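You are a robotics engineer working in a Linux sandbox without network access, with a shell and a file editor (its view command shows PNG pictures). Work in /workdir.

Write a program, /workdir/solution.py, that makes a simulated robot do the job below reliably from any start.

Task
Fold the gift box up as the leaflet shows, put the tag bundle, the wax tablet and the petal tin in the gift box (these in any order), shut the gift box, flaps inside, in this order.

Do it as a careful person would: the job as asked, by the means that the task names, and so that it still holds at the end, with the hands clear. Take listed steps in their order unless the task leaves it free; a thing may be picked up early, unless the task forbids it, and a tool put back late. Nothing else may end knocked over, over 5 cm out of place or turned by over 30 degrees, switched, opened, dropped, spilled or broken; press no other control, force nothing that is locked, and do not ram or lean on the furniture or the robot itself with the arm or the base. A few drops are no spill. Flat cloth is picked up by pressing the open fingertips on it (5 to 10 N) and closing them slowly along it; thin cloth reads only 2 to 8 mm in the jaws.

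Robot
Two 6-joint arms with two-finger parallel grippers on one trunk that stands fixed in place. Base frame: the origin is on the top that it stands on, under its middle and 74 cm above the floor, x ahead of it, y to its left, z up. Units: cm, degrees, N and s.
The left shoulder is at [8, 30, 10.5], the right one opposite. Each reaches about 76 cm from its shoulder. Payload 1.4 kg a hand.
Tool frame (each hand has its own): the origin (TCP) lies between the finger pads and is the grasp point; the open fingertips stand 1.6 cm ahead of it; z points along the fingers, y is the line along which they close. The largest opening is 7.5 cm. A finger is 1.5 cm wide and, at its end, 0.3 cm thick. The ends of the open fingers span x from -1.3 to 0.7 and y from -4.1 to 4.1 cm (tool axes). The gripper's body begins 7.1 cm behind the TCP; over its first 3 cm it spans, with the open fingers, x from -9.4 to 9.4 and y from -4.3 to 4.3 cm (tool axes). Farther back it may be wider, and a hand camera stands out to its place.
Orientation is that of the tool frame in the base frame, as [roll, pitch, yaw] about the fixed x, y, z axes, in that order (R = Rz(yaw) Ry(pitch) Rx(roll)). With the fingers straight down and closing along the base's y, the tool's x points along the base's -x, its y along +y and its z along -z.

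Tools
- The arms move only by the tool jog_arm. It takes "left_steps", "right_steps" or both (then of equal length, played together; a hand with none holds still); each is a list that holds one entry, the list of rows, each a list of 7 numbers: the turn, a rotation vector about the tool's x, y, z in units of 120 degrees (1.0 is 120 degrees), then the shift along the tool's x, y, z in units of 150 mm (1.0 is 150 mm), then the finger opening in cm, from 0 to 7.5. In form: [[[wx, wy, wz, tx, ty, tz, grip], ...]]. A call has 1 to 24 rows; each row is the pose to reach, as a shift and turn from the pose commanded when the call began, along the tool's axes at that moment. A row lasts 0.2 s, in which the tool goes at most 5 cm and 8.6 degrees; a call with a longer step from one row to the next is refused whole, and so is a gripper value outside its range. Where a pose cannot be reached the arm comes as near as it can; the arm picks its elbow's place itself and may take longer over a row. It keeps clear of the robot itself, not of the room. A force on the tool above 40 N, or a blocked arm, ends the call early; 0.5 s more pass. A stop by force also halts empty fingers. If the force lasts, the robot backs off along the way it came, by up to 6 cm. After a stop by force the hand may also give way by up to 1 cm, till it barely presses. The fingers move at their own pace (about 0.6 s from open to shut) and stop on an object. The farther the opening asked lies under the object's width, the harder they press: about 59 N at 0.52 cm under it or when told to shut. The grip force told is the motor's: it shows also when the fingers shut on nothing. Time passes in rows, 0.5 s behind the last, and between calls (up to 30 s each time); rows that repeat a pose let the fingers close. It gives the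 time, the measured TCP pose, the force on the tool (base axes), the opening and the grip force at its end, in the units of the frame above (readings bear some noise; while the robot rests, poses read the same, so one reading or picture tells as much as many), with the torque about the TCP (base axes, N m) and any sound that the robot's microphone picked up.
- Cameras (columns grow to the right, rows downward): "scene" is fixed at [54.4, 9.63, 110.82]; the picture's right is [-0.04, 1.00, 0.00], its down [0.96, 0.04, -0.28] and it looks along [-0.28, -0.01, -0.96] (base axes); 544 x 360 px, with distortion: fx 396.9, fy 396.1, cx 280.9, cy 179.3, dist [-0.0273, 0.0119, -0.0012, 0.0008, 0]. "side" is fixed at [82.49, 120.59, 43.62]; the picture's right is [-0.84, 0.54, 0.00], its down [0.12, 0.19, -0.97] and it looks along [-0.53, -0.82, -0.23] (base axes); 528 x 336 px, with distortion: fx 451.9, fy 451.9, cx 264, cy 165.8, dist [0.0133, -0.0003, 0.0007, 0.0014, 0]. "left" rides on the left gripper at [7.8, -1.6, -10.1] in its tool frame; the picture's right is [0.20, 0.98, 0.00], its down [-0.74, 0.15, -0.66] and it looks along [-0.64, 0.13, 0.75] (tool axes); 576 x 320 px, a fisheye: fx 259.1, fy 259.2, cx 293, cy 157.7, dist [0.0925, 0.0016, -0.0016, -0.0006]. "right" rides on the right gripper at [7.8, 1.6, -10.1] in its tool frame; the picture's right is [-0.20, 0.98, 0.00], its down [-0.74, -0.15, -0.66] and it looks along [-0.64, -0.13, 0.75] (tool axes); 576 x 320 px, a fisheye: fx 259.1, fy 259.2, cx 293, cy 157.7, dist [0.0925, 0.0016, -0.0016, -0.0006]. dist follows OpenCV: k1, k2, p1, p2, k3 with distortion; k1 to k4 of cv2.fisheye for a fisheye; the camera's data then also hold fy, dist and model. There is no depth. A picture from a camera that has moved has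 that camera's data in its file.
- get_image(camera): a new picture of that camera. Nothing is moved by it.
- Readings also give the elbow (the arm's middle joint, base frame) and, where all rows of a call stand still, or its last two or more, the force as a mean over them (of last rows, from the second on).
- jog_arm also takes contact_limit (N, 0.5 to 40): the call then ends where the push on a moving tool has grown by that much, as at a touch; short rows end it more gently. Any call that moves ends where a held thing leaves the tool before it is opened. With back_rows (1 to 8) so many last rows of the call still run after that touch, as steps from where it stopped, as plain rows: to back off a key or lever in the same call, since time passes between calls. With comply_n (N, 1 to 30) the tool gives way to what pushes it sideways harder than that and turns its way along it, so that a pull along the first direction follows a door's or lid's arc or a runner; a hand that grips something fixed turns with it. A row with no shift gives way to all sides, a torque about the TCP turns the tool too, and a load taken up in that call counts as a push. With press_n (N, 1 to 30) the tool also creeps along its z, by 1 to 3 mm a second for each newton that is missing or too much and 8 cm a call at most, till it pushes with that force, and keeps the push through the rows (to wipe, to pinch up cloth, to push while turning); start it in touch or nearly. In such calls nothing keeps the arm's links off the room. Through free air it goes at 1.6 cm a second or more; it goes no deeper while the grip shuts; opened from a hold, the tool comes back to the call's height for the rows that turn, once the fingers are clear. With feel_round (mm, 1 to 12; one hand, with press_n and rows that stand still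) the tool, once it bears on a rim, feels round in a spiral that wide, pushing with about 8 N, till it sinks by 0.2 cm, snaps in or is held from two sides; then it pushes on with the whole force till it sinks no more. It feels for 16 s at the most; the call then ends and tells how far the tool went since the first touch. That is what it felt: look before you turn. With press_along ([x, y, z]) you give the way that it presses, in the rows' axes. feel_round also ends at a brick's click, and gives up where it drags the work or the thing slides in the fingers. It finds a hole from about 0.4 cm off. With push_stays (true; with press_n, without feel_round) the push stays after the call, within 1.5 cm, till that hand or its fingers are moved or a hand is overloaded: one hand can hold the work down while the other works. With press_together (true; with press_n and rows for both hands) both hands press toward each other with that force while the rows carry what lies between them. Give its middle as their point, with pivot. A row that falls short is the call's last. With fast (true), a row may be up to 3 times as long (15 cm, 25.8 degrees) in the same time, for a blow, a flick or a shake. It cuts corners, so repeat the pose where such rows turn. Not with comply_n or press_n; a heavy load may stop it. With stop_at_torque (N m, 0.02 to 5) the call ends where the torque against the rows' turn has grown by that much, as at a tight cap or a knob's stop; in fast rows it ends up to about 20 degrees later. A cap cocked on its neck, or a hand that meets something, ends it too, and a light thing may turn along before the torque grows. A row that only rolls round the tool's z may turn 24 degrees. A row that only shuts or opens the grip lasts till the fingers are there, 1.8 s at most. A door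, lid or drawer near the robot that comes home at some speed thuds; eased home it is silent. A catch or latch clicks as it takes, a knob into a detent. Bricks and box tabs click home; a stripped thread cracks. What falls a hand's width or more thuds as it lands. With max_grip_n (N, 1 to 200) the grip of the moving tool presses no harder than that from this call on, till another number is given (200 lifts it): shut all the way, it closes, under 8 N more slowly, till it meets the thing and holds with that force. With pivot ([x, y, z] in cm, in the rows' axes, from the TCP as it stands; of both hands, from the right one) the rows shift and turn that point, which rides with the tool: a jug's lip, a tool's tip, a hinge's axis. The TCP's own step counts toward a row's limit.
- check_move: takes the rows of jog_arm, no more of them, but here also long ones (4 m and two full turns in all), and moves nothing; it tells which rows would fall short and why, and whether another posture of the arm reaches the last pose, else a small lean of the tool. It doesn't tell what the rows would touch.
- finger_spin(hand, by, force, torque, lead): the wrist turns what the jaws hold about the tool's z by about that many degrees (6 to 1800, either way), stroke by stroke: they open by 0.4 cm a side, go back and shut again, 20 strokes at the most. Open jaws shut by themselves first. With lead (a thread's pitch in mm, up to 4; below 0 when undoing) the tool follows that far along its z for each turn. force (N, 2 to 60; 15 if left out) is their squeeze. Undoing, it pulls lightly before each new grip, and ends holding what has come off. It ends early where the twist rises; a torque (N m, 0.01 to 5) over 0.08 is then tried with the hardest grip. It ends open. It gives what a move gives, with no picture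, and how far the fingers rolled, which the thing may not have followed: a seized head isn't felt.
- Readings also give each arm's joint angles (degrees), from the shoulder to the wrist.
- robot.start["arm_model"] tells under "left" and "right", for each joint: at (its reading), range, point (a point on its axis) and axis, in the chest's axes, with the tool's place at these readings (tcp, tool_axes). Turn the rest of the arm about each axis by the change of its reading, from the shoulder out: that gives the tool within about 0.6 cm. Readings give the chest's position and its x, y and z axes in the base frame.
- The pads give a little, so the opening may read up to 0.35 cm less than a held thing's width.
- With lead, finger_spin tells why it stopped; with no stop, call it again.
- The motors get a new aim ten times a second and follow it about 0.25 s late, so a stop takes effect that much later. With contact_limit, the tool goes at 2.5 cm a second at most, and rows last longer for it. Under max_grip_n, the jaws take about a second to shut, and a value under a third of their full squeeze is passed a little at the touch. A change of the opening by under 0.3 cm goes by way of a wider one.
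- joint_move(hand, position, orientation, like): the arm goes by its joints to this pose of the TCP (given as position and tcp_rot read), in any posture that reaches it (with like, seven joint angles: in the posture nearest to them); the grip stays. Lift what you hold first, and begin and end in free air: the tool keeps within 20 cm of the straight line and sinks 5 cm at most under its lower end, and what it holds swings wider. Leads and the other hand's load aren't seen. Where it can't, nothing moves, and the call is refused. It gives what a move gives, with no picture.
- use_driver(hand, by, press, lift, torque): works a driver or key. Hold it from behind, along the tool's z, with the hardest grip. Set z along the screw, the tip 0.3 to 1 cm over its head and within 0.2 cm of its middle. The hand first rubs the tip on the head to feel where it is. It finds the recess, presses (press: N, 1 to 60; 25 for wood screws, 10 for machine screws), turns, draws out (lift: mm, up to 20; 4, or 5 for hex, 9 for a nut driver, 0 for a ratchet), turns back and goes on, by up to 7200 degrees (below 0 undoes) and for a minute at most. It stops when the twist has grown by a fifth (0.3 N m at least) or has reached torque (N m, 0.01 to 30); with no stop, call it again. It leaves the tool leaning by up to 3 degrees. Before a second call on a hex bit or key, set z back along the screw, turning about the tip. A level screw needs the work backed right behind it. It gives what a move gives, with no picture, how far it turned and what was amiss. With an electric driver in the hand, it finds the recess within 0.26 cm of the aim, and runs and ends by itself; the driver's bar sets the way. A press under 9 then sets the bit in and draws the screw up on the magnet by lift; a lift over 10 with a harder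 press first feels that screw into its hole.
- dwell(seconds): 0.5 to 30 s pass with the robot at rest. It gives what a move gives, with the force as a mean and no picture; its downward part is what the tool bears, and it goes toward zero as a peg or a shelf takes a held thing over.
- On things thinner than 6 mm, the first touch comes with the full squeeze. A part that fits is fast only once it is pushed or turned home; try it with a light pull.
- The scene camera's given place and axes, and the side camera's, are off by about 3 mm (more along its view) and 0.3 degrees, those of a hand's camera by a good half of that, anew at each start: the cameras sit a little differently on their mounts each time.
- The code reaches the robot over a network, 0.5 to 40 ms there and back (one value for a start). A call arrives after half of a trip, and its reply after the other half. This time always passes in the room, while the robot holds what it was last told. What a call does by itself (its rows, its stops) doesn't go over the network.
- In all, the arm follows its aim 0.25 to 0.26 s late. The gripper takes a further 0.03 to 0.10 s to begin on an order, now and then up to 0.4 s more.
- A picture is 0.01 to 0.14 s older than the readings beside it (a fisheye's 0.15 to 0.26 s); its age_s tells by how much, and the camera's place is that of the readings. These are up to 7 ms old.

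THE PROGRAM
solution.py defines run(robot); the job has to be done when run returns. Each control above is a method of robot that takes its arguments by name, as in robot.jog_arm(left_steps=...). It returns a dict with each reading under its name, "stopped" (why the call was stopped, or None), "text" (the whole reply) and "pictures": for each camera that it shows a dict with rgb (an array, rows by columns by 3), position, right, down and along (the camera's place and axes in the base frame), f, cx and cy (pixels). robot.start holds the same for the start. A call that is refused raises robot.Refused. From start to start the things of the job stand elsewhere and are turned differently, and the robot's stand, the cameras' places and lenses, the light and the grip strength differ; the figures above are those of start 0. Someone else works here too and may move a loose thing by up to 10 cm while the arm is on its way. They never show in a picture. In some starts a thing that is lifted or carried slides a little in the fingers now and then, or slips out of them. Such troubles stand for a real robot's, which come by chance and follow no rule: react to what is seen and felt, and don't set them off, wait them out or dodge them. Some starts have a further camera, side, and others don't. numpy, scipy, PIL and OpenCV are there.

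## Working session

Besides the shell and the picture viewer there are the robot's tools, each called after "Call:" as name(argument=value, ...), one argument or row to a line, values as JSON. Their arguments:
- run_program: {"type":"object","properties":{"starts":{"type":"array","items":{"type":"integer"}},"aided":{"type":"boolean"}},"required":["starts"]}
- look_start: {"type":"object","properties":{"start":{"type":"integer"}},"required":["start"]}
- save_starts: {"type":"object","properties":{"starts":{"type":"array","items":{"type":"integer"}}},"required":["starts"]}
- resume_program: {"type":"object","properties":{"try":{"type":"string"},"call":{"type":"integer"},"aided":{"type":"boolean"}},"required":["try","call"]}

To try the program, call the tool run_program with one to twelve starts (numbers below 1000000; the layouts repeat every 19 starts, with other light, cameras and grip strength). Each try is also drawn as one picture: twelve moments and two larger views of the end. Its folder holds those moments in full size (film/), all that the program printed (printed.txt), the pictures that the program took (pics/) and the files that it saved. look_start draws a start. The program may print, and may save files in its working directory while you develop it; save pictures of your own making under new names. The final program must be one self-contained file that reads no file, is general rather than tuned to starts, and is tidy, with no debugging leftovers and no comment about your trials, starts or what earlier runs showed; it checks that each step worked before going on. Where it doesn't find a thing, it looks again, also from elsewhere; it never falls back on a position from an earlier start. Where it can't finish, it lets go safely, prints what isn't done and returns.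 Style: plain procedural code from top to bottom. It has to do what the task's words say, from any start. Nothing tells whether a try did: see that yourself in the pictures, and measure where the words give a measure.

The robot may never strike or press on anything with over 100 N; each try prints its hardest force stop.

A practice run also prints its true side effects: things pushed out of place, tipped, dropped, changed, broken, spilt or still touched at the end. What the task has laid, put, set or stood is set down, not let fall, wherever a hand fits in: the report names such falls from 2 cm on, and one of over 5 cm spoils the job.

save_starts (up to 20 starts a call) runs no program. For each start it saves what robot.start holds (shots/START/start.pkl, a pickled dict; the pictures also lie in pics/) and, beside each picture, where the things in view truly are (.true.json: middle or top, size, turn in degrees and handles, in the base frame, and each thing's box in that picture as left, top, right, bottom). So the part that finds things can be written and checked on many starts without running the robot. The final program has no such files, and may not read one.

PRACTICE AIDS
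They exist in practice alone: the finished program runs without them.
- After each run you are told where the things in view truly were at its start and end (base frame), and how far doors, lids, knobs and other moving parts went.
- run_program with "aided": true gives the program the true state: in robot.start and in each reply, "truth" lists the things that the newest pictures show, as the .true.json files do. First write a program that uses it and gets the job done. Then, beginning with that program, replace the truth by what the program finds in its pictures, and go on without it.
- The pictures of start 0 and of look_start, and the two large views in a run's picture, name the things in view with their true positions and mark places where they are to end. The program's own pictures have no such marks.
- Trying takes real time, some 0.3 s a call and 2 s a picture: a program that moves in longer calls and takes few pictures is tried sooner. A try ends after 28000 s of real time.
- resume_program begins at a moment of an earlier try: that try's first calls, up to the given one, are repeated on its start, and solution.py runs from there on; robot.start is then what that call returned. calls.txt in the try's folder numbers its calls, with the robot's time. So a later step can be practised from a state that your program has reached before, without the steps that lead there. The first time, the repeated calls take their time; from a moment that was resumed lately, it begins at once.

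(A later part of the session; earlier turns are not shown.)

```bash
cd /workdir && cat src/f_fold.py
```

```text
# ---------------------------------------------------------------- ways to fold
# Each of the ways_to_... yields alternatives: for the working hand and then the other, a list of (cost, path) options.

FRONT_WALL = ["inner", "top", "front", ("front ear", 1), ("front ear", -1)]


def at_box(R, place, grip=0.0, push=(0, 0, 0), step=2.0, point=TIP, **more):
    """A stop given in the box's frame."""
    return stop(WORLD["box"] @ placed(R, place, point), grip, WORLD["box"][:3, :3] @ push, step, **more)


def beside(point, shift, grip=None, **more):
    """A stop without push, shifted along the box's axes from another."""
    T = shifted(WORLD["box"][:3, :3] @ shift) @ point["pose"]
    return stop(T, point["grip"] if grip is None else grip, **more)


def nearest_first(place):
    """The hands in the order of their distance from a place."""
    return sorted(HANDS, key=lambda hand: np.linalg.norm((place - ARM[hand]["points"][0])[:2]))


def across(s, lean, pitch=0.0):
    """The fingers down and closing along the box's x, the camera toward side s, leaning to that side and pitched forward."""
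    return turn([0, 1, 0], pitch) @ facing(heading(-90 * s, 90 - lean), heading(90 * s))


def leanings(hand, place, dips=(75, 62, 50)):
    """Orientations in the box's frame round the one that comes naturally to a hand at that place."""
    away = np.asarray(place, float)[:2] - apply(inverse(WORLD["box"]), ARM[hand]["points"][0])[:2]
    azimuth = np.degrees(np.arctan2(away[1], away[0]))
    return [facing(heading(azimuth + swerve, dip), heading(azimuth + swerve, dip + 90)) @ turn(UP, roll)
            for dip in dips for swerve in (-80, -40, 0, 40, 80) for roll in (-110, -80, -45, 0, 45, 80, 110)]


def rest_stop(hand, swung=0):
    """Where a hand waits, raised and out of the way."""
    return stop(true_pose(hand, ARM[hand]["home"] + [swung * SIDE[hand], -15, 0, -5, 0, 0]), ARM[hand]["grip"])


def resting(hand):
    return [(swung / 50, [rest_stop(hand, swung)]) for swung in (0, 20)]


def overhang(place):
    """How far a place on the box lies beyond the table's edge."""
    return apply(inverse(WORLD["table"]) @ WORLD["box"], [*place, 0])[0]


def holding(hand, places, folds):
    """Options for pressing the card on the table with the shut fingertips while the box goes through folds."""
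    flat = ["floor"] + ["back", "lid"] * (WORLD["folds"]["back"] < 10)
    now, later = box_shape(touched=flat), swept(folds, flat)
    for place in places:
        if overhang(place) < -0.8:
            for R in leanings(hand, place):
                yield 0.0, [at_box(R, [*place, 7], shape=now), at_box(R, [*place, CARD + 0.1], step=1.0, shape=now),
                            at_box(R, [*place, CARD], push=-22 * UP, shape=later)]


def stages(*folds):
    """The box's folds in small steps through the given changes."""
    marks = list(itertools.accumulate(folds, lambda done, more: {**done, **more}, initial=WORLD["folds"]))[1:]
    steps = marks[:1]
    for a, b in zip(marks, marks[1:]):
        count = 1 + int(sum(abs(b[name] - a[name]) for name in b) / 21)
        steps += [{name: a[name] * (1 - t) + b[name] * t for name in b} for t in np.linspace(0, 1, count + 1)[1:]]
    return steps


def on_the_way(goal, count):
    """Poses of the box from where it stands to a goal."""
    return [WORLD["box"] @ nudge(between(WORLD["box"], goal) * t) for t in np.linspace(0, 1, count + 1)]


def ways_to_drag(goal):
    """Both hands press on the flat blank and slide it; they go a little farther, since the fingertips creep on it."""
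    options = {hand: [] for hand in HANDS}
    shape = box_shape(touched=[name for name, T in panel_poses(WORLD["folds"]).items() if T[2, 2] > 0.98])
    for hand, (x, y) in itertools.product(HANDS, ((-1, 7.5), (-4.5, 7.5), (-2, 3.5), (-15, 7.5))):
        place = [x, y * SIDE[hand], CARD]
        tips = [apply(box, place) for box in on_the_way(goal, 3)]
        tips[-1] += 0.08 * (tips[-1] - tips[0])
        push = 3.5 * unit(tips[-1] - tips[0]) - 11 * UP
        for R in leanings(hand, place, (80, 65)):
            poses = [placed(WORLD["box"][:3, :3] @ R, tip, TIP) for tip in tips]
            path = [stop(poses[0], 0, step=1.0, shape=shape), stop(poses[0], 0, push * UP, rest=0)] + [stop(T, 0, push, 0.7) for T in poses[1:]]
            path += [stop(poses[-1], 0, push, insist=2), stop(poses[-1], 0, push, insist=2), stop(poses[-1], 0, push * UP), stop(poses[-1], 0)]
            options[hand].append(((7.5 - y - x) / 12, [beside(path[0], 5 * UP), *path, beside(path[-1], 5 * UP)]))
    yield options


def ways_to_raise_side(s):
    """A fingertip goes under the side where it overhangs the table, and bends it up and well over."""
    folds = stages({}, {("side", s): 140})
    arc = [(FLANK + 3.2 * heading(angle)[0], CARD / 2 + 3.2 * heading(angle)[1], inward, down, 0.5) for angle, inward, down in
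           ((0, 0, -1), (30, 1, -2), (60, 2, -1.5), (90, 3, 0), (115, 3, 1.5), (135, 3, 4), (142, 5, 7), (110, 0, 0), (80, 0, 0))]
    way = [(15, 6, 0, 0, 2), (15, -2.8, 0, 0, 1.5), (12.3, -2.8, 0, 0, 1), *arc, (11.5, 3.3, 0, 0, 1), (11.5, 7, 0, 0, 2)]
    for hand in (NEAR[s], NEAR[-s]) if overhang((3.0, 14 * s)) > 0 else ():
        options = []
        for swerve, dip in itertools.product((-40, -20, 0, 20, 40), (35, 45, 52)):
            R = facing(heading((swerve - 90) * s, dip), heading(180))
            path = [at_box(R, [4.4 + min(z, 0) * R[0, 2] / R[2, 2], y * s, z], 0, [0, -inward * s, -down], step) for y, z, inward, down, step in way]
            for point in path[3:8]:
                point.update(insist=4)
            path[9].update(rest=1, wait=30)
            options.append((abs(swerve) / 40 + abs(dip - 45) / 25, path))
        yield {hand: options, OTHER[hand]: holding(OTHER[hand], [(-1, -4 * s), (-4, -4 * s)], folds)}


def twisting(name, marks, grips, seconds):
    """Options for gripping a panel and carrying it through the folds of `marks`, holding the last but one for some seconds.
    A grip is a cost, a place on the flat blank and the fingers' heading there."""
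    folds, peak = stages(*marks), len(stages(*marks[:-1])) - 1
    poses = [WORLD["box"] @ panel_poses(each)[name] for each in folds]
    shapes = [box_shape(each, [name]) for each in folds]
    options, back, card = [], shifted([0, 0, -4.5]), (0.08, 0.6)
    for (cost, place, azimuth), flip in itertools.product(grips, (90, -90)):
        grip = placed(facing(heading(azimuth), heading(azimuth + flip)), [*place, CARD / 2], TIP)
        held = [stop(T @ grip, 0.0, step=1.0, shape=shape) for T, shape in zip(poses, shapes)]
        before = [dict(held[0], pose=held[0]["pose"] @ back, grip=4.0), dict(held[0], grip=4.0, rest=1)]
        after = [dict(held[-1], grip=2.0, rest=1), dict(held[-1], pose=held[-1]["pose"] @ back, grip=2.0)]
        held[0].update(rest=2, width=card)
        held[peak].update(rest=2, width=card, wait=seconds)
        held[-1].update(rest=0)
        options.append((cost, before + held + after))
    return options


def ways_to_turn_ear(name):
    """A hand grips the ear from above and turns it well past square."""
    s, end = name[1], 1 if name[0] == "front ear" else -1
    for first, hand in itertools.product((0, 22), (NEAR[s], NEAR[-s])):
        marks = [{name: max(first, WORLD["folds"][name])}, {name: 140}, {name: 82}]
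        grips = [((first + abs(slant)) / 100, (end * x, 11.2 * s), slant - 90 * s) for x in (8.5, 9.1) for slant in range(-45, 46, 15)]
        places = [(x, y * SIDE[hand]) for x, y in ((0, -5.5), (-3, -5.5), (-9, -5.5), (-15, -5.5), (-19, 0))]
        yield {hand: twisting(name, marks, grips, 15), OTHER[hand]: holding(OTHER[hand], places, stages(*marks))}


def ways_to_raise_front():
    """A finger slips under the overhanging front from the side and swings it upright."""
    folds = stages({}, {"front": 92})
    for hand in nearest_first(WORLD["box"][:3, 3]) if overhang((FRONT, 0)) > 0 else ():
        s, options, knuckle = SIDE[hand], [], np.array([0, 0, -1.6])
        for swerve, dip in itertools.product((0, 15, -15, 30), (30, 40)):
            R = facing(heading((swerve - 90) * s, dip), heading(180))
            path = []
            for angle, y, force in ((-5, 13.5, 0), (-5, 8.75, 0), (0, 8.75, 0), (15, 8.75, 1), (30, 8.75, 2), (45, 8.75, 2), (60, 8.75, 2),
                                    (75, 8.75, 2), (86, 8.75, 2), (94, 8.75, 2), (60, 8.75, 0), (30, 8.75, 0), (30, 13.5, 0)):
                T = panel_poses({"front": angle})["front"]
                under = apply(T, [13.3, y * s, -np.interp(angle, [0, 45, 90], [1.7, 1.4, 0.6])])
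                path.append(at_box(R, under, 0, force * T[:3, 2], 0.8 if path else 2, knuckle, **({"insist": 5} if force else {})))
            path[9].update(wait=10)
            above = at_box(R, [13.3, 13.5 * s, 8], point=knuckle)
            options.append((abs(swerve) / 60, [above, *path, above]))
        yield {hand: options, OTHER[hand]: holding(OTHER[hand], [(0.3, -4 * s), (-0.7, -4 * s)], folds)}


def ways_to_crease_top():
    """A hand grips the inner wall from above and tips it over the front wall's upper creases."""
    for total, front in ((85, 68), (80, 65), (75, 60)):
        marks = [{"front": 86, "top": 2, "inner": 2}, {"front": 92, "top": 40, "inner": 10},
                 {"front": front, "top": total - 10, "inner": 10}, {"front": 58, "top": total / 2, "inner": 3}]
        folds, count = stages(*marks), len(stages(*marks[:-1]))
        out = apply(panel_poses(WORLD["folds"])["inner"], [15.5, 0, 0])[0] - apply(panel_poses(folds[0])["inner"], [12.6, 0, 0])[0] - 1.3
        for hand in HANDS:
            s, options = SIDE[hand], []
            grips = [(abs(slant) / 100 + (85 - total) / 20, (12.6, y * s), 180 + slant * s) for slant in (-15, 0, 15, 30, 45) for y in (2, 5)]
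            for cost, path in twisting("inner", marks, grips, 20):
                for point in path[3:2 + count]:
                    point.update(push=-6 * UP, insist=2)
                entry = [beside(point, [out, 0, 0], 6.0, step=1.0, shape=point["shape"]) for point in path[:2]]
                options.append((cost, [*entry, dict(path[1], grip=2.0), *path[2:]]))
            yield {hand: options, OTHER[hand]: holding(OTHER[hand], [(-3, -4 * s), (-1, -4 * s), (-2, -6 * s)], folds)}


def ways_to_roll_wall():
    """One fingertip draws the inner wall over and down; the jaws then pinch both walls, and slide down them to push the tabs home."""
    folds = stages({}, {"front": 90, "top": 70}, {"top": 90, "inner": 90})
    shape = box_shape(touched=FRONT_WALL)
    top, inner = WORLD["folds"]["top"], WORLD["folds"]["inner"]
    spots = [apply(panel_poses({"front": front, "top": top + more, "inner": inner})["inner"], [13.8, 0, 0])[::2]
             for front, more in ((WORLD["folds"]["front"], 0), (62, 3), (80, 8), (90, 20))]
    way = [(spots[0][0] + 1.2, 10, 5, 0, 0), (*spots[0] + [1.2, 0.2], 5, 0, 0), (*spots[1], 5, 1, 0), (*spots[2], 5, 2, 0), (*spots[3], 5, 3, 2),
           (2.6, min(4.9, spots[3][1]), 5, 2, 6)]
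    if top + inner > 100:
        x, _, z = apply(panel_poses(WORLD["folds"])["front"], [9.6, 0, 0])
        way = [(x - 4.8, 10, WIDE, 0, 0), (x - 4.8, max(z, 1), WIDE, 0, 0), (1.5, 2.8, 7, 2, 0), (-0.4, 3.4, 7, 4, 0), (0.2, 3.9, 6.4, 4, 0)]
    way += [(2.7, 3.8, 4.6, 0, 8), (3.0, 2.8, 3.7, 0, 9), (3.6, 1.9, 3.0, 0, 9), (4.2, 1.4, 2.3, 0, 6), (4.7, 1.1, 1.7, 0, 3)]
    pinch = [(5.9, 1.2, 0.2, 0), (5.5, 1.2, 0.2, 0), (6.3, 1.2, 0.2, 0), (5.9, 1.2, 0.87, 0), (5.9, 0.7, 0.87, 12),
             (6.1, 0.5, 0.87, 18), (5.9, 0.6, 0.87, 0)]
    again = [(4.7, 1.1, 3.6, 0), (5.6, 1.1, 1.8, 0)] + pinch
    for hand in nearest_first(WORLD["box"][:3, 3]):
        s, options = SIDE[hand], []
        for lean, y in itertools.product((0, 12, 24, 36), (0, 2)):
            R = across(s, lean)
            path = [at_box(R, [x, y * s, z], grip, [-back, 0, -down], 0.8, TIP - R[0] * grip / 2, shape=shape) for x, z, grip, back, down in way]
            for point in path[3:]:
                point.update(insist=6)
            path += [at_box(R, [x, y * s, z], grip, -down * UP, rest=1, width=(0.6, 2.2)) for x, z, grip, down in pinch]
            path += 2 * [at_box(R, [x, y * s, z], grip, -down * UP, rest=1, unless=2) for x, z, grip, down in again]
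            path += [at_box(R, [5.9, y * s, 1.3], 3.0, rest=1, shape=shape), at_box(R, [5.9, y * s, 9], 3.0)]
            options.append((lean / 100 + y / 10, path))
        yield {hand: options, OTHER[hand]: holding(OTHER[hand], [(-3, -2 * s), (-3, -5 * s), (-1.5, -5 * s)], folds)}


def handling(motions):
    """Options for gripping the double front wall and taking the tray through a motion: a cost, and poses with a downward push."""
    shape = box_shape(touched=FRONT_WALL)
    for (cost, motion), s, lean, y in itertools.product(motions, (1, -1), (0, 15, 30, 45), (0, 4)):
        grip = placed(across(s, lean), [5.9, y * s, 2.3], TIP)
        held = [stop(box @ grip, 0.3, -down * UP, 1.2) for box, down in motion]
        for point in (held[0], held[-1]):
            point.update(rest=2, width=(0.6, 1.5))
        before = [beside(held[0], 6 * UP, 3.0, shape=shape), beside(held[0], 0 * UP, 2.2, step=1.0, rest=1, shape=shape)]
        yield cost + lean / 100 + y / 10, before + held + [beside(held[-1], 0 * UP, 2.8, rest=2), beside(held[-1], 6 * UP, 2.8, step=1.2)]


def ways_to_carry(goal):
    boxes = on_the_way(goal, 4)
    motion = [(box, 0) for box in [boxes[0], *(shifted(0.4 * UP) @ box for box in boxes), goal]]
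    for hand in nearest_first(apply(goal, [FRONT, 0, 0])):
        yield {hand: handling([(0, motion)]), OTHER[hand]: resting(OTHER[hand])}


def ways_to_raise_back():
    """The tray is tipped over on its back wall, which the table holds flat."""
    motions = []
    for top, ahead in itertools.product((90, 80, 70), (0, 3, 6)):
        angles = top * np.array([0, 0.15, 0.35, 0.55, 0.8, 1, 0.8, 0.55, 0.35, 0.15, 0])
        motion = [(WORLD["box"] @ shifted([ahead * angle / 90, 0, 0]) @ about([-FRONT, 0, CARD / 2], [0, -1, 0], angle), down)
                  for angle, down in zip(angles, (0, 6, 10, 10, 10, 10, 3, 0, 0, 0, 0))]
        motions.append(((90 - top) / 12 + ahead / 10, motion))
    for hand in HANDS:
        options = list(handling(motions))
        for _, path in options:
            path[7].update(rest=1, wait=30)
        yield {hand: options, OTHER[hand]: resting(OTHER[hand])}


def floor_places(y):
    return [(3, y), (0.5, y), (-2.5, y)]


def ways_to_turn_wing(s):
    """A hand grips the wing from the flap's end and turns it as far as it goes."""
    name = ("wing", s)
    for hand in nearest_first(apply(WORLD["box"], [-18, 10 * s, 0])):
        options = []
        for first in (20, 32):
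            marks = [{name: max(first, WORLD["folds"][name])}, {name: 143}, {name: 88}]
            options += twisting(name, marks, [(first / 100, (-18, 10.9 * s), -slant * s) for slant in (8, 15, 21, 26)], 30)
        yield {hand: options, OTHER[hand]: holding(OTHER[hand], floor_places(-3 * s), stages(*marks))}


def ways_to_turn_flap():
    """A hand grips the flap by its edge and turns it over while it lowers the lid."""
    back, lid = WORLD["folds"]["back"], WORLD["folds"]["lid"]
    for share, hand in itertools.product((0.75, 0.5, 0.25), nearest_first(apply(WORLD["box"], [-18, 0, 0]))):
        marks = [{"flap": max(20, WORLD["folds"]["flap"])}, {"flap": 126, "back": back * share, "lid": lid * share},
                 {"flap": 72, "back": back * 0.9, "lid": lid}]
        grips = [(abs(slant) / 100 + abs(y) / 20 + 1.5 - 2 * share, (-23.2, y), slant) for slant in range(-45, 46, 15) for y in (-4, 0, 4)]
        yield {hand: twisting("flap", marks, grips, 8), OTHER[hand]: holding(OTHER[hand], floor_places(3) + floor_places(-3), stages(*marks))}


# Shutting, row by row. The hand on the lid: the back wall's and the lid's angle, its opening, its push ahead and down.
# The hand in front: its place ahead and up, its push back and down. Last, what is done at that stop.
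PLOUGHING = [(50, 0, 0, 0.5, 0, 6.6, 2.7, 0.5, 0, {"rest": 0}),
             (65, 1, 0, 1, 1, 6.6, 2.7, 1, 0, {"insist": 2}),
             (78, 2, 0.8, 2, 1.5, 6.6, 2.7, 1.5, 0, {"insist": 2}),
             (90, 4, 1.6, 3, 2, 6.6, 2.7, 2.5, 0, {"insist": 3}),
             (90, 14, 2.4, 4.5, 2.5, 6.6, 2.7, 4, 0, {"insist": 4}),
             (90, 28, 3.2, 4.5, 3.5, 6.6, 2.7, 4, 0, {"insist": 5}),
             (90, 45, 4.2, 4.5, 4, 6.6, 2.7, 4, 0, {"insist": 5}),
             (90, 55, 5.5, 4.5, 4, 6.6, 2.7, 4, 0, {"insist": 5}),
             (90, 60, 6.8, 4, 4, 6.6, 2.7, 4, 0, {"insist": 5}),
             (90, 60, 6.8, 0.5, 4, 6.6, 2.7, 0, 0, {}),
             (90, 60, 6.6, 0.5, 4, 9, 3.5, 0, 0, {}),
             (90, 60, 6.6, 0.5, 4, 9, 9, 0, 0, {"insist": 3})]
TUCKING = [(90, 60, 6.6, 0.5, 4, 8.5, 6.3, 0, 0, {"insist": 3}),
           (90, 60, 6.6, 0.5, 4, 6.6, 6.3, 0, 0, {"insist": 3}),
           (90, 60, 6.6, 1.5, 4, 5.4, 6.2, 3, 0, {"insist": 3}),
           (90, 62, 6.6, 3, 5, 4.4, 5.8, 5, 0, {"insist": 3}),
           (90, 68, 6.6, 3, 7, 4.5, 4.8, 5, 1, {"insist": 3}),
           (90, 76, 6.6, 3, 12, 4.6, 4.7, 5, 1, {"insist": 3}),
           (90, 84, 6.6, 3, 17, 4.8, 4.7, 4, 1, {"insist": 3}),
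           (90, 88, 6.6, 3, 19, 5.0, 4.8, 3, 0, {"insist": 3}),
           (90, 88, 6.6, 3, 7, 5.0, 4.8, 3, 0, {}),
           (90, 88, 6.6, 0.5, 6, 7.5, 5.5, 0, 0, {}),
           (90, 88, 6.6, 0.5, 5, 9, 9, 0, 0, {"rest": 2})]
LIFTING = [(90, 56, 6.6, 0.5, 0, 9, 9, 0, 0, {"rest": 2})]
PRESSING = [(90, 92, 6.6, 0.5, 12, 9, 9, 0, 0, {"rest": 1, "wait": 30}),
            (90, 92, 6.6, 0, 0, 9, 9, 0, 0, {}),
            (84, 75, 7.5, 0, 0, 9, 9, 0, 0, {})]


def on_lid(stance, back, lid, along, off, grip=0.0, push=(0, 0, 0), **more):
    R = across(*stance, -np.interp(back + lid, [45, 80, 150, 180], [52, 33, 33, 13]))
    spot = apply(panel_poses({"back": back, "lid": lid})["lid"], [-10.55 - along, 0, -off])
    return at_box(R, spot, grip, push, 0.8, TIP + [0, np.sign(R[0, 1]) * (grip / 2 + 0.15), 0], stance=stance, **more)


def lid_path(stance, rows, bent=0.0):
    """One fingertip ploughs the lid over till the other stands behind the back wall.
    A lid that is soft from being bent is pushed near its crease, so that the back wall rises first."""
    return [on_lid(stance, back, max(lid, min(60, bent + lid / 4)), np.interp(lid, [28, 60], [np.interp(bent, [8, 30], [6, 1.5]), 6]), 0,
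                   grip, [ahead, 0, -down], **more) for back, lid, grip, ahead, down, *_, more in rows]


def in_front(stance, x, z, back=0.0, down=0.0):
    return at_box(across(*stance, 22), [x, 0, z], 0, [-back, 0, -down], 1.0, stance=stance)


def front_path(stance, rows):
    return [in_front(stance, *row[5:9]) for row in rows]


def ways_to_shut():
    """One hand brings the lid over, while the other backs the front wall, tucks the flap in and presses the lid home."""
    back, lid = WORLD["folds"]["back"], WORLD["folds"]["lid"]
    rows = [(max(back, first), *row) for first, *row in PLOUGHING] + TUCKING + PRESSING
    behind, ahead = [], []
    for stance in itertools.product((1, -1), (0, 15, 30)):
        path = [on_lid(stance, back, lid, along, off) for along, off in ((13, 3.5), (12, 3.5), (11, 3.3), (8, 1.5))] + lid_path(stance, rows, lid)
        path[0].update(shape=box_shape())
        behind.append((stance[1] / 40, path))
        ahead.append((stance[1] / 40, [in_front(stance, x, z) for x, z in ((9, 8), (8, 2.7), (6.6, 2.7), (6.6, 2.7))] + front_path(stance, rows)))
    for hand in nearest_first(apply(WORLD["box"], [-18, 0, 0])):
        yield {hand: behind, OTHER[hand]: ahead}


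def ways_to_put(name, goals):
    """A hand grips a thing across its width, carries it round its own base, no higher than it must, and sets it down at one of the goals."""
    start, (length, width, _), shape = WORLD["things"][name], THINGS[name], box_shape(touched=["floor"])
    for hand in nearest_first(start[:3, 3]):
        base, options = complex(*ARM[hand]["points"][0][:2]), []

        def polar(T):
            away = complex(*T[:2, 3]) - base
            return np.array([abs(away), np.angle(away, deg=True), (yaw_of(T) - np.angle(away, deg=True)) % 360])

        for (cost, goal), flip, end, lean in itertools.product(goals, range(0, 360, 180 if length > width else 45), (0, 180), (0, 15, -12, 30, -24, 45)):
            first, last = start @ on_table(0, 0, flip), goal @ on_table(0, 0, end)
            way = [on_table(base.real, base.imag, swung) @ on_table(radius, 0, rolled) for radius, swung, rolled in np.linspace(polar(first), polar(last), 9)]
            above = [shifted(np.interp(shape[0].query(T[:3, 3] + HEIGHT * UP)[0], [9, 13], [5.3, 2.6]) * UP) @ T for T in way]
            R = facing(heading(180, 90 - lean), heading(0))
            grip = placed(R, [0, 0, 0.4 + 0.6 * abs(R[2, 2]) + 0.8 * abs(R[2, 0])], [-0.25, 0, 1.0])
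            gripped = {"rest": 2, "width": (width - 0.6, width + 0.4)}
            path = [stop(shifted(6 * UP) @ first @ grip, WIDE, thing=name), stop(first @ grip, min(WIDE, width + 2.5), step=1.0, rest=1),
                    dict(stop(first @ grip, 0, **gripped), rest=7), *(stop(T @ grip, 0, load=T) for T in above),
                    stop(shifted(0.8 * UP) @ last @ grip, 0, step=1.0), stop(last @ grip, 0, -2 * UP, 0.4, **gripped),
                    stop(last @ grip, width + 0.5, rest=2), stop(shifted(7 * UP) @ last @ grip, width + 0.5, step=1.0)]
            path[-5].update(gripped)
            options.append((cost + abs(lean) / 50 + np.abs(polar(first) - polar(last))[2] / 600, [dict(point, shape=shape) for point in path]))
        yield {hand: options, OTHER[hand]: resting(OTHER[hand])}
```

```bash
cd /workdir && cat src/dbg.py dev/aid.py dev/begin.py dev/dry.py dev/mk.sh dev/sum.sh dev/off.py dev/ovl.py dev/trk.py dev/data.py; ls runs | tail -20; df -h . | tail -1; du -sh runs
```

```text
import pickle, time, os
np.set_printoptions(precision=2, suppress=True, linewidth=170)
LOG=[]; TRUTH={}; OBS=[]
def note(reply):
    WORLD["readings"].update(reply)
    WORLD["clicks"] = WORLD.get("clicks",0) + str(reply.get("heard")).count("click")
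    if reply.get("truth"): TRUTH.update({x["name"]:x for x in reply["truth"]})
    LOG.append({"n":len(LOG)+1+WORLD.get("n0",0),"r":reply,"arm":{h:dict(ARM[h]) for h in ARM},"world":{k:(dict(v) if isinstance(v,dict) else v) for k,v in WORLD.items() if k not in("robot","readings")}})
    extra=[l for l in reply["text"].split("\n") if not l.startswith(("time","left_","right_","chest","left joints","right joints","stops so far","hardest press","taken","every row"))]
    if extra: print("   [%d]"%LOG[-1]["n"],"; ".join(extra).replace("out of reach, approached as far as the arm can","short")[:200])
    return reply
SHORT = {"right front ear": "FE+", "left front ear": "FE-", "right back ear": "BE+", "left back ear": "BE-", "right side": "S+", "left side": "S-", "front wall": "FW", "wall top": "WT", "inner wall": "IW", "back wall": "BW", "lid": "LID", "lid flap": "FLAP", "right lid wing": "W+", "left lid wing": "W-"}
PIV={'back wall':(-6.25,0),'front wall':(6.25,0),'left side':(0,-9.15),'right side':(0,9.15)}
def true_box(truth=None):
    t={x['name']:x for x in (truth or WORLD["readings"].get("truth",[]))}; a=[];b=[]
    for n,p in PIV.items():
        if 'gift box '+n in t: a.append(complex(*p)); b.append(complex(*t['gift box '+n]['pivot'][:2]))
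    if len(a)<2:
        if 'gift box' in t: return on_table(*t['gift box']['centre'][:2],t['gift box']['yaw']-90)
        return WORLD["box"]
    a=np.array(a);b=np.array(b); r=np.sum((b-b.mean())*np.conj(a-a.mean())); r/=abs(r); c=b.mean()-r*a.mean()
    return on_table(c.real,c.imag,np.degrees(np.angle(r)))
TOLD={}
def tell(label,*hands,full=False):
    t={x["name"]:x for x in WORLD["readings"].get("truth",[])}
    B=true_box(); D=inverse(WORLD["box"])@B
    out="[%d] %s:"%(len(LOG)+WORLD.get("n0",0),label)
    if max(abs(D[0,3]),abs(D[1,3]),abs(yaw_of(D))/6)>0.12: out+=" box(%.1f %.1f %.1f)"%(D[0,3],D[1,3],yaw_of(D))
    if "gift box" in t and t["gift box"]["tilt"]: out+=" tilt%g"%t["gift box"]["tilt"]
    for n,s in SHORT.items():
        if "gift box "+n in t:
            a=t["gift box "+n]["now"]
            if abs(a-(0 if full else TOLD.get(s,0)))>0.9: out+=" %s=%.0f"%(s,a); TOLD[s]=a
    for h in hands:
        f=lambda v:"(%s)"%" ".join("%.1f"%x for x in v)
        p=apply(inverse(B)@where(h),TIP)
        out+=" | %s tip%s d%s F%s"%(h[0],f(p),f(p-apply(inverse(B)@aimed(h),TIP)),"(%.0f %.0f %.0f)"%tuple(B[:3,:3].T@WORLD["readings"][h+"_wrist_force"]))
        if 0.05<WORLD["readings"][h+"_width"]<7.3: out+=" w%.2f"%WORLD["readings"][h+"_width"]
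    print(out)
def save_state(name):
    pickle.dump({"arm":ARM,"world":{k:v for k,v in WORLD.items() if k not in("robot","readings")},"n":len(LOG)+WORLD.get("n0",0)},open("state_%s.pkl"%name,"wb"))
    print("STATE",name,"at call",len(LOG)+WORLD.get("n0",0))
def load_state(robot,blob):
    import base64
    d=pickle.loads(base64.b64decode(blob))
    ARM.update({h:{"failed":[],"slack":np.zeros(6),**a} for h,a in d["arm"].items()}); WORLD.update(d["world"]); WORLD.update(robot=robot,readings=dict(robot.start),n0=d["n"])
def dump(robot):
    pickle.dump({"log":LOG,"obs":OBS,"start":robot.start},open("log.pkl","wb"))
def chk(label,hand,Ts,grip,other=None,ogrip=0):
    q=joints_for(hand,np.reshape(Ts,(-1,4,4))); o=OTHER[hand]
    oq=ARM[o]['aim'] if other is None else joints_for(o,other)
    b=arm_balls(hand,q,grip)
    print("%s: room %.0f self %.1f other %.1f/%.1f table %.1f"%(label,room(hand,q).min(),self_gap(hand,q,grip),gap(b,arm_balls(o,oq,ogrip)),gap(arm_balls(hand,q,grip,False),arm_balls(o,oq,ogrip,False)),(b[:,4:HAND,2]-b[:,4:HAND,3]).min()),q[room(hand,q).argmin()].round(0))
TRUE_NAME={"right front ear":("front ear",1),"left front ear":("front ear",-1),"right back ear":("back ear",1),"left back ear":("back ear",-1),"right side":("side",1),"left side":("side",-1),"front wall":"front","wall top":"top","inner wall":"inner","back wall":"back","lid":"lid","lid flap":"flap","right lid wing":("wing",1),"left lid wing":("wing",-1)}
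def true_folds():
    return {TRUE_NAME[x["name"][9:]]:x["now"] for x in WORLD["readings"].get("truth",[]) if x["name"][9:] in TRUE_NAME}
def show(label,cost,paths):
    out="PLAN %s %.2f"%(label,cost); bw=[]
    for h,path in (paths or {}).items():
        qs=joints_for(h,np.array([p["pose"] for p in path])); bw.append(both_ways(h,path))
        T=inverse(WORLD["box"])@path[min(1,len(path)-1)]["pose"]; z=T[:3,2]
        out+=" | %s az%.0f dip%.0f cam%.0f"%(h[0],np.degrees(np.arctan2(z[1],z[0])),np.degrees(np.arcsin(np.clip(-z[2],-1,1))),yaw_of(T))+"".join(" %s %.1f"%m for m in margins(h,path,qs) if m[1]<1.5)
    if len(bw)==2: out+=" | gap %.1f"%arms_gap(*bw)
    print(out); return paths
def why(l,h,opts,n=2):
    R=[]
    for c,p in opts:
        qs=joints_for(h,np.array([x['pose'] for x in p])); m=dict(margins(h,p,qs)); R.append((sum(strain(v) for v in m.values())-min(m['joints'],0),c,m,qs))
    for t,c,m,qs in sorted(R,key=lambda r:r[0])[:n]:
        print('WHY',l,h[0],'%.1f c=%.2f'%(t,c),' '.join('%s %.1f'%kv for kv in m.items() if kv[1]<1),qs[0].astype(int),qs[room(h,qs).argmin()].astype(int))
def find_things():
    TRUTH.update({x["name"]:x for x in WORLD["robot"].start["truth"] if x["name"] not in TRUTH})
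    if len(true_things())<3: look('side')
    tell('cal'); sync(); print('things',list(WORLD['things']))
def observe(pictures,loose=()):
    OBS.append({'pics':[p['n'] for p in pictures],'loose':loose,'world':{k:WORLD[k] for k in ('box','folds','things')}})
    for e in LOG:
        if e['n']>=pictures[0]['n'] and e['r'].get('truth'): WORLD['readings']['truth']=e['r']['truth']; sync()
def main(robot):
    if BLOB: load_state(robot,BLOB)
    else: survey(robot)
    ok = make(TRAY, stands_at_edge) and (WORLD['folds']['flap']>40 or make(BACK, stands_on_table)) and make(LID, stands_on_table) and make(PACK, stands_on_table) and make(LID + SHUT, stands_on_table)
    print("RESULT", ok)
def run(robot):
    t=time.process_time()
    try: main(robot)
    finally: dump(robot); print("cpu %.0f calls %d time %.0f"%(time.process_time()-t,len(LOG),WORLD["readings"]["time"]))
def true_things():
    return {n:shifted(t['foot_top_z'][0]*UP)@on_table(*t['centre'][:2],t['yaw']+90) for n,t in TRUTH.items() if n in THINGS}
def sync():
    WORLD['box']=true_box(); WORLD['folds']={**WORLD['folds'],**true_folds()}; WORLD['things']={**WORLD['things'],**true_things()}
def wait(t): note(WORLD['robot'].dwell(seconds=t))
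_look=look
def look(camera):
    p=_look(camera); p['n']=LOG[-1]['n']; return p
# dry run of the job against an ideal kinematic robot; every step succeeds. usage: dry.py starts...
exec(open('/workdir/dev/lay.py').read())
class R:
    calls=0
    def jog_arm(s,**k):
        r={'text':'time','stopped':None}; s.calls+=1
        for h in HANDS:
            T=chain(h,ARM[h]['aim'])[0]
            r[h+'_position']=T[:3,3]; r[h+'_tcp_rot']=Rotation.from_matrix(T[:3,:3]).as_euler('xyz',degrees=True); r[h+'_width']=ARM[h]['grip']
        return r
    dwell=jog_arm
def note(r): WORLD['readings'].update(r); return r
tell=lambda *a,**k:None
holds=lambda *a:True
look=lambda c:None
_perform=perform; LAST={}
def perform(paths):
    p=next(iter(paths.values())); LAST.clear()
    if 'thing' in p[0]: LAST[p[0]['thing']]=p[-3]['pose']@inverse(p[2]['pose'])@WORLD['things'][p[0]['thing']]
    return _perform(paths)
def observe(p,loose=()):
    if loose and LAST: WORLD['things']={**WORLD['things'],**LAST}
    return True
if '-v' not in sys.argv:
    def show(label,cost,paths): print('%s %.1f%s;'%(label.replace('the ','')[:14],cost,next(iter(paths))[0] if paths else ''),end=' ',flush=True)
for s in [int(a) for a in sys.argv[1:] if a.isdigit()]:
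    t=time.time(); world(s); WORLD['robot']=R(); retire(); print('== START',s)
    ok = make(TRAY, stands_at_edge) and make(BACK, stands_on_table) and make(LID, stands_on_table) and make(PACK, stands_on_table) and make(LID + SHUT, stands_on_table)
    print('\nRESULT',s,ok,'%.0fs'%(time.time()-t),WORLD['robot'].calls,flush=True)
#!/bin/bash
# mk.sh experiment [run call]  -> solution.py (dev build); run+call embed the program state for resume_program
cd /workdir
cat src/[a-m]_*.py src/dbg.py dev/begin.py dev/$1.py > solution.py
if [ -n "$2" ]; then python3 - $2 $3 >> solution.py <<'PY'
import pickle,sys,glob,base64
L=pickle.load(open(sorted(glob.glob('runs/%s'%sys.argv[1]) or glob.glob('runs/%s*'%sys.argv[1]))[-1]+'/log.pkl','rb'))['log']
e=[e for e in L if e['n']==int(sys.argv[2])][0]
print("BLOB='%s'"%base64.b64encode(pickle.dumps({k:e[k] for k in ('arm','world','n')})).decode())
PY
else echo "BLOB=None" >> solution.py; fi
python3 -m py_compile solution.py
#!/bin/bash
for r in "$@"; do for d in /workdir/runs/${r}_*; do echo "== $d"; grep -E "after |FAILED|Not done|RESULT|short|stopped|Traceback|Error|^cpu|  reach|resync" $d/printed.txt | sed -E 's/(FE|BE|S)[+-]=(8[0-9]|9[0-9]) ?//g; s/move the box within reach/move/; s/after //' | cut -c1-${W:-110}; done; done
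# offline helpers: exec the sources, load runs
import glob,pickle,json,os,sys
for f in ['a_geom','b_arm','c_see']+[os.path.basename(x)[:-3] for x in sorted(glob.glob('/workdir/src/[d-m]_*.py'))]+['dbg']:
    exec(compile(open('/workdir/src/%s.py'%f).read(),f,'exec'))
def load(run):
    d=sorted(glob.glob('/workdir/runs/%s'%run) or glob.glob('/workdir/runs/%s*'%run))[-1]
    return pickle.load(open(d+'/log.pkl','rb'))
def replay(run):
    D=load(run); WORLD['readings']=dict(D['start'])
    for e in D['log']:
        WORLD['readings'].update(e['r']); ARM.update({h:{'slack':np.zeros(6),'failed':[],**a} for h,a in e['arm'].items()}); WORLD.update(e['world'])
        yield e
def tile(ims,cols,f='/workdir/v/a.png'):
    h=max(i.shape[0] for i in ims);w=max(i.shape[1] for i in ims)
    W=np.zeros((h*((len(ims)+cols-1)//cols),w*cols,3),np.uint8)
    for k,i in enumerate(ims): W[h*(k//cols):,w*(k%cols):][:i.shape[0],:i.shape[1]]=i
    cv2.imwrite(f,W[...,::-1])
# ovl.py RUN n n n : pictures with the truth model drawn
exec(open('/workdir/dev/off.py').read())
def draw(p,scale=1,reach=0):
    im=p['rgb'].copy(); im[p['clear']<0.5,2]=120
    if p['camera']=='scene':
        x,y=project(p,apply(WORLD['box'],[-4,0,0])).astype(int); o=np.array([max(0,x-144),max(0,y-80)]); im=im[o[1]:o[1]+160,o[0]:o[0]+288]; scale*=2
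    else: o=np.zeros(2)
    im=cv2.resize(im,None,fx=scale,fy=scale,interpolation=cv2.INTER_CUBIC)
    index,px,n,l,off=expected_edges(p)
    for q,nn,of in zip(px,n,off):
        c=(q+nn*of[3]+0.5-o)*scale-0.5
        cv2.circle(im,tuple(np.int32(c*8)),9,(0,255,255) if of[1]>of[0] else (255,0,255),-1,cv2.LINE_AA,3)
    return im
if __name__=='__main__' and len(sys.argv)>2:
    ns=[int(a) for a in sys.argv[2:]]; ims=[]; F={}
    for e in replay(sys.argv[1]):
        F.update(true_folds())
        if e['n'] in ns:
            for c,p in e['r']['pictures'].items():
                WORLD['box']=true_box(); WORLD['folds']={**WORLD['folds'],**F}
                p=develop(p,c); ims.append(draw(p,1.4)); t=time.time(); agreement(p); print('%.4f'%(time.time()-t),end=' ')
    tile(ims,2)
exec(open('/workdir/dev/data.py').read())
NAME={v:SHORT[k] for k,v in TRUE_NAME.items()}
def checked(*a): pass
_ft=find_thing
def find_thing(p,n,r): return len(p)>1 and _ft(p,n,r)
def cached(run):
    f='/tmp/pics_%s.pkl'%run
    return pictures_of(run)
def evaluate(run,verbose=False,want=(),last=9999):
    P=cached(run); obs=load(run)['obs']; state=None; old=set(); E=[]; ims=[]
    for o in obs:
        pics=[P[n] for n in o['pics']]; p=pics[-1]
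        if p['n']>last or p['true']['tilt']>9: break
        if len(pics)<2: continue
        ARM.update(p['arm']); WORLD.update(p['world']); WORLD['readings']=p['readings']
        WORLD.update(o['world'])
        if state:
            if 'box' not in o['loose']: WORLD['box']=state[0]
            WORLD['folds']={**state[1],**{k:o['world']['folds'][k] for k in o['loose'] if k in FOLDS}}
            if list(o['loose'])==['lid','flap']: WORLD['folds']['back']=90
        t=time.time(); ok=observe(pics,list(o['loose']),state[1] if state else WORLD['folds']); t=time.time()-t
        state=(WORLD['box'],WORLD['folds'])
        seen=set().union(*[q['true']['seen'] for q in pics]); tf=p['true']['folds']; D=inverse(p['true']['box'])@WORLD['box']
        err={k:WORLD['folds'][k]-tf[k] for k in seen}
        E.append((D[0,3],D[1,3],yaw_of(D),err))
        ag=[agreement(q)[1,0]/(agreement(q)[1,1]+1) for q in pics]
        bad={k:v for k,v in err.items() if abs(v)>(6 if k not in('top','inner') else 15)}
        new={k for k in bad if k not in old}; old=set(bad)
        if verbose or new or not ok or np.hypot(*D[:2,3])>0.35 or abs(yaw_of(D))>1 or p['n'] in want:
            print(run,p['n'],ok,[NAME.get(k,k) for k in o['loose']],'box %.2f %.2f %.1f'%E[-1][:3],' '.join('%s %.0f/%.0f'%(NAME[k],WORLD['folds'][k],tf[k]) for k in FOLDS if k in bad or k in o['loose']),'ag',np.array(ag),'tilt',p['true']['tilt'],'%.1fs'%t)
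        if p['n'] in want: ims+=[draw(q,1) for q in pics]
    print(run,'box rms',np.sqrt(np.mean([np.square(e[:3]) for e in E],0)),'mean',np.mean([e[:3] for e in E],0),' '.join('%s %.1f'%(NAME[k],np.sqrt(np.mean([e[3][k]**2 for e in E if k in e[3]]))) for k in FOLDS if any(k in e[3] for e in E)))
    if ims: tile(ims,3)
if __name__=='__main__':
    a=sys.argv[1:]
    if a and a[-1].isdigit() and len(a)>1 and len(a[-1])<4 and not a[-1].startswith('0'): evaluate(a[0],want=[int(x) for x in a[1:]],last=max(int(x) for x in a[1:]))
    else:
        for run in a or ['038','039','040','042','044_start0','045','044_start2','044_start3','044_start5']: evaluate(run)
# pictures of a run with the true state at each
exec(open('/workdir/dev/ovl.py').read().split("if __name__")[0])
def pictures_of(run,only=None):
    out={}; F={}; T={}
    L=load(run)['log']
    for k,e in enumerate(replay(run)):
        for h in ARM: ARM[h].setdefault('slack',np.zeros(6))
        F.update(true_folds())
        for x in e['r'].get('truth',[]): T[x['name']]=x
        for c,p in e['r'].get('pictures',{}).items():
            if only and not only(e['n'],c): continue
            p=develop(p,c); p['n']=e['n']; t={x['name']:x for x in e['r'].get('truth',[])}
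            p['true']={'box':true_box(),'folds':{**WORLD['folds'],**F},'tilt':t.get('gift box',{}).get('tilt',0),'seen':set(true_folds()),'all':dict(T)}
            p['arm']={h:dict(ARM[h]) for h in ARM}; p['world']={k:v for k,v in WORLD.items() if k!='readings'}; p['readings']={k:v for k,v in WORLD['readings'].items() if k not in('pictures','truth')}
            out[e['n']]=p
    return out
032_start0
033_start0
034_start0
035_start0
036_start0
037_start0
038_start6
039_start6
040_start6
041_start6
042_start6
043_start0
043_start2
043_start3
043_start5
044_start0
044_start2
044_start3
044_start5
045_start0
/dev/vda        252G  2.6G   79G   4% /
935M	runs
```

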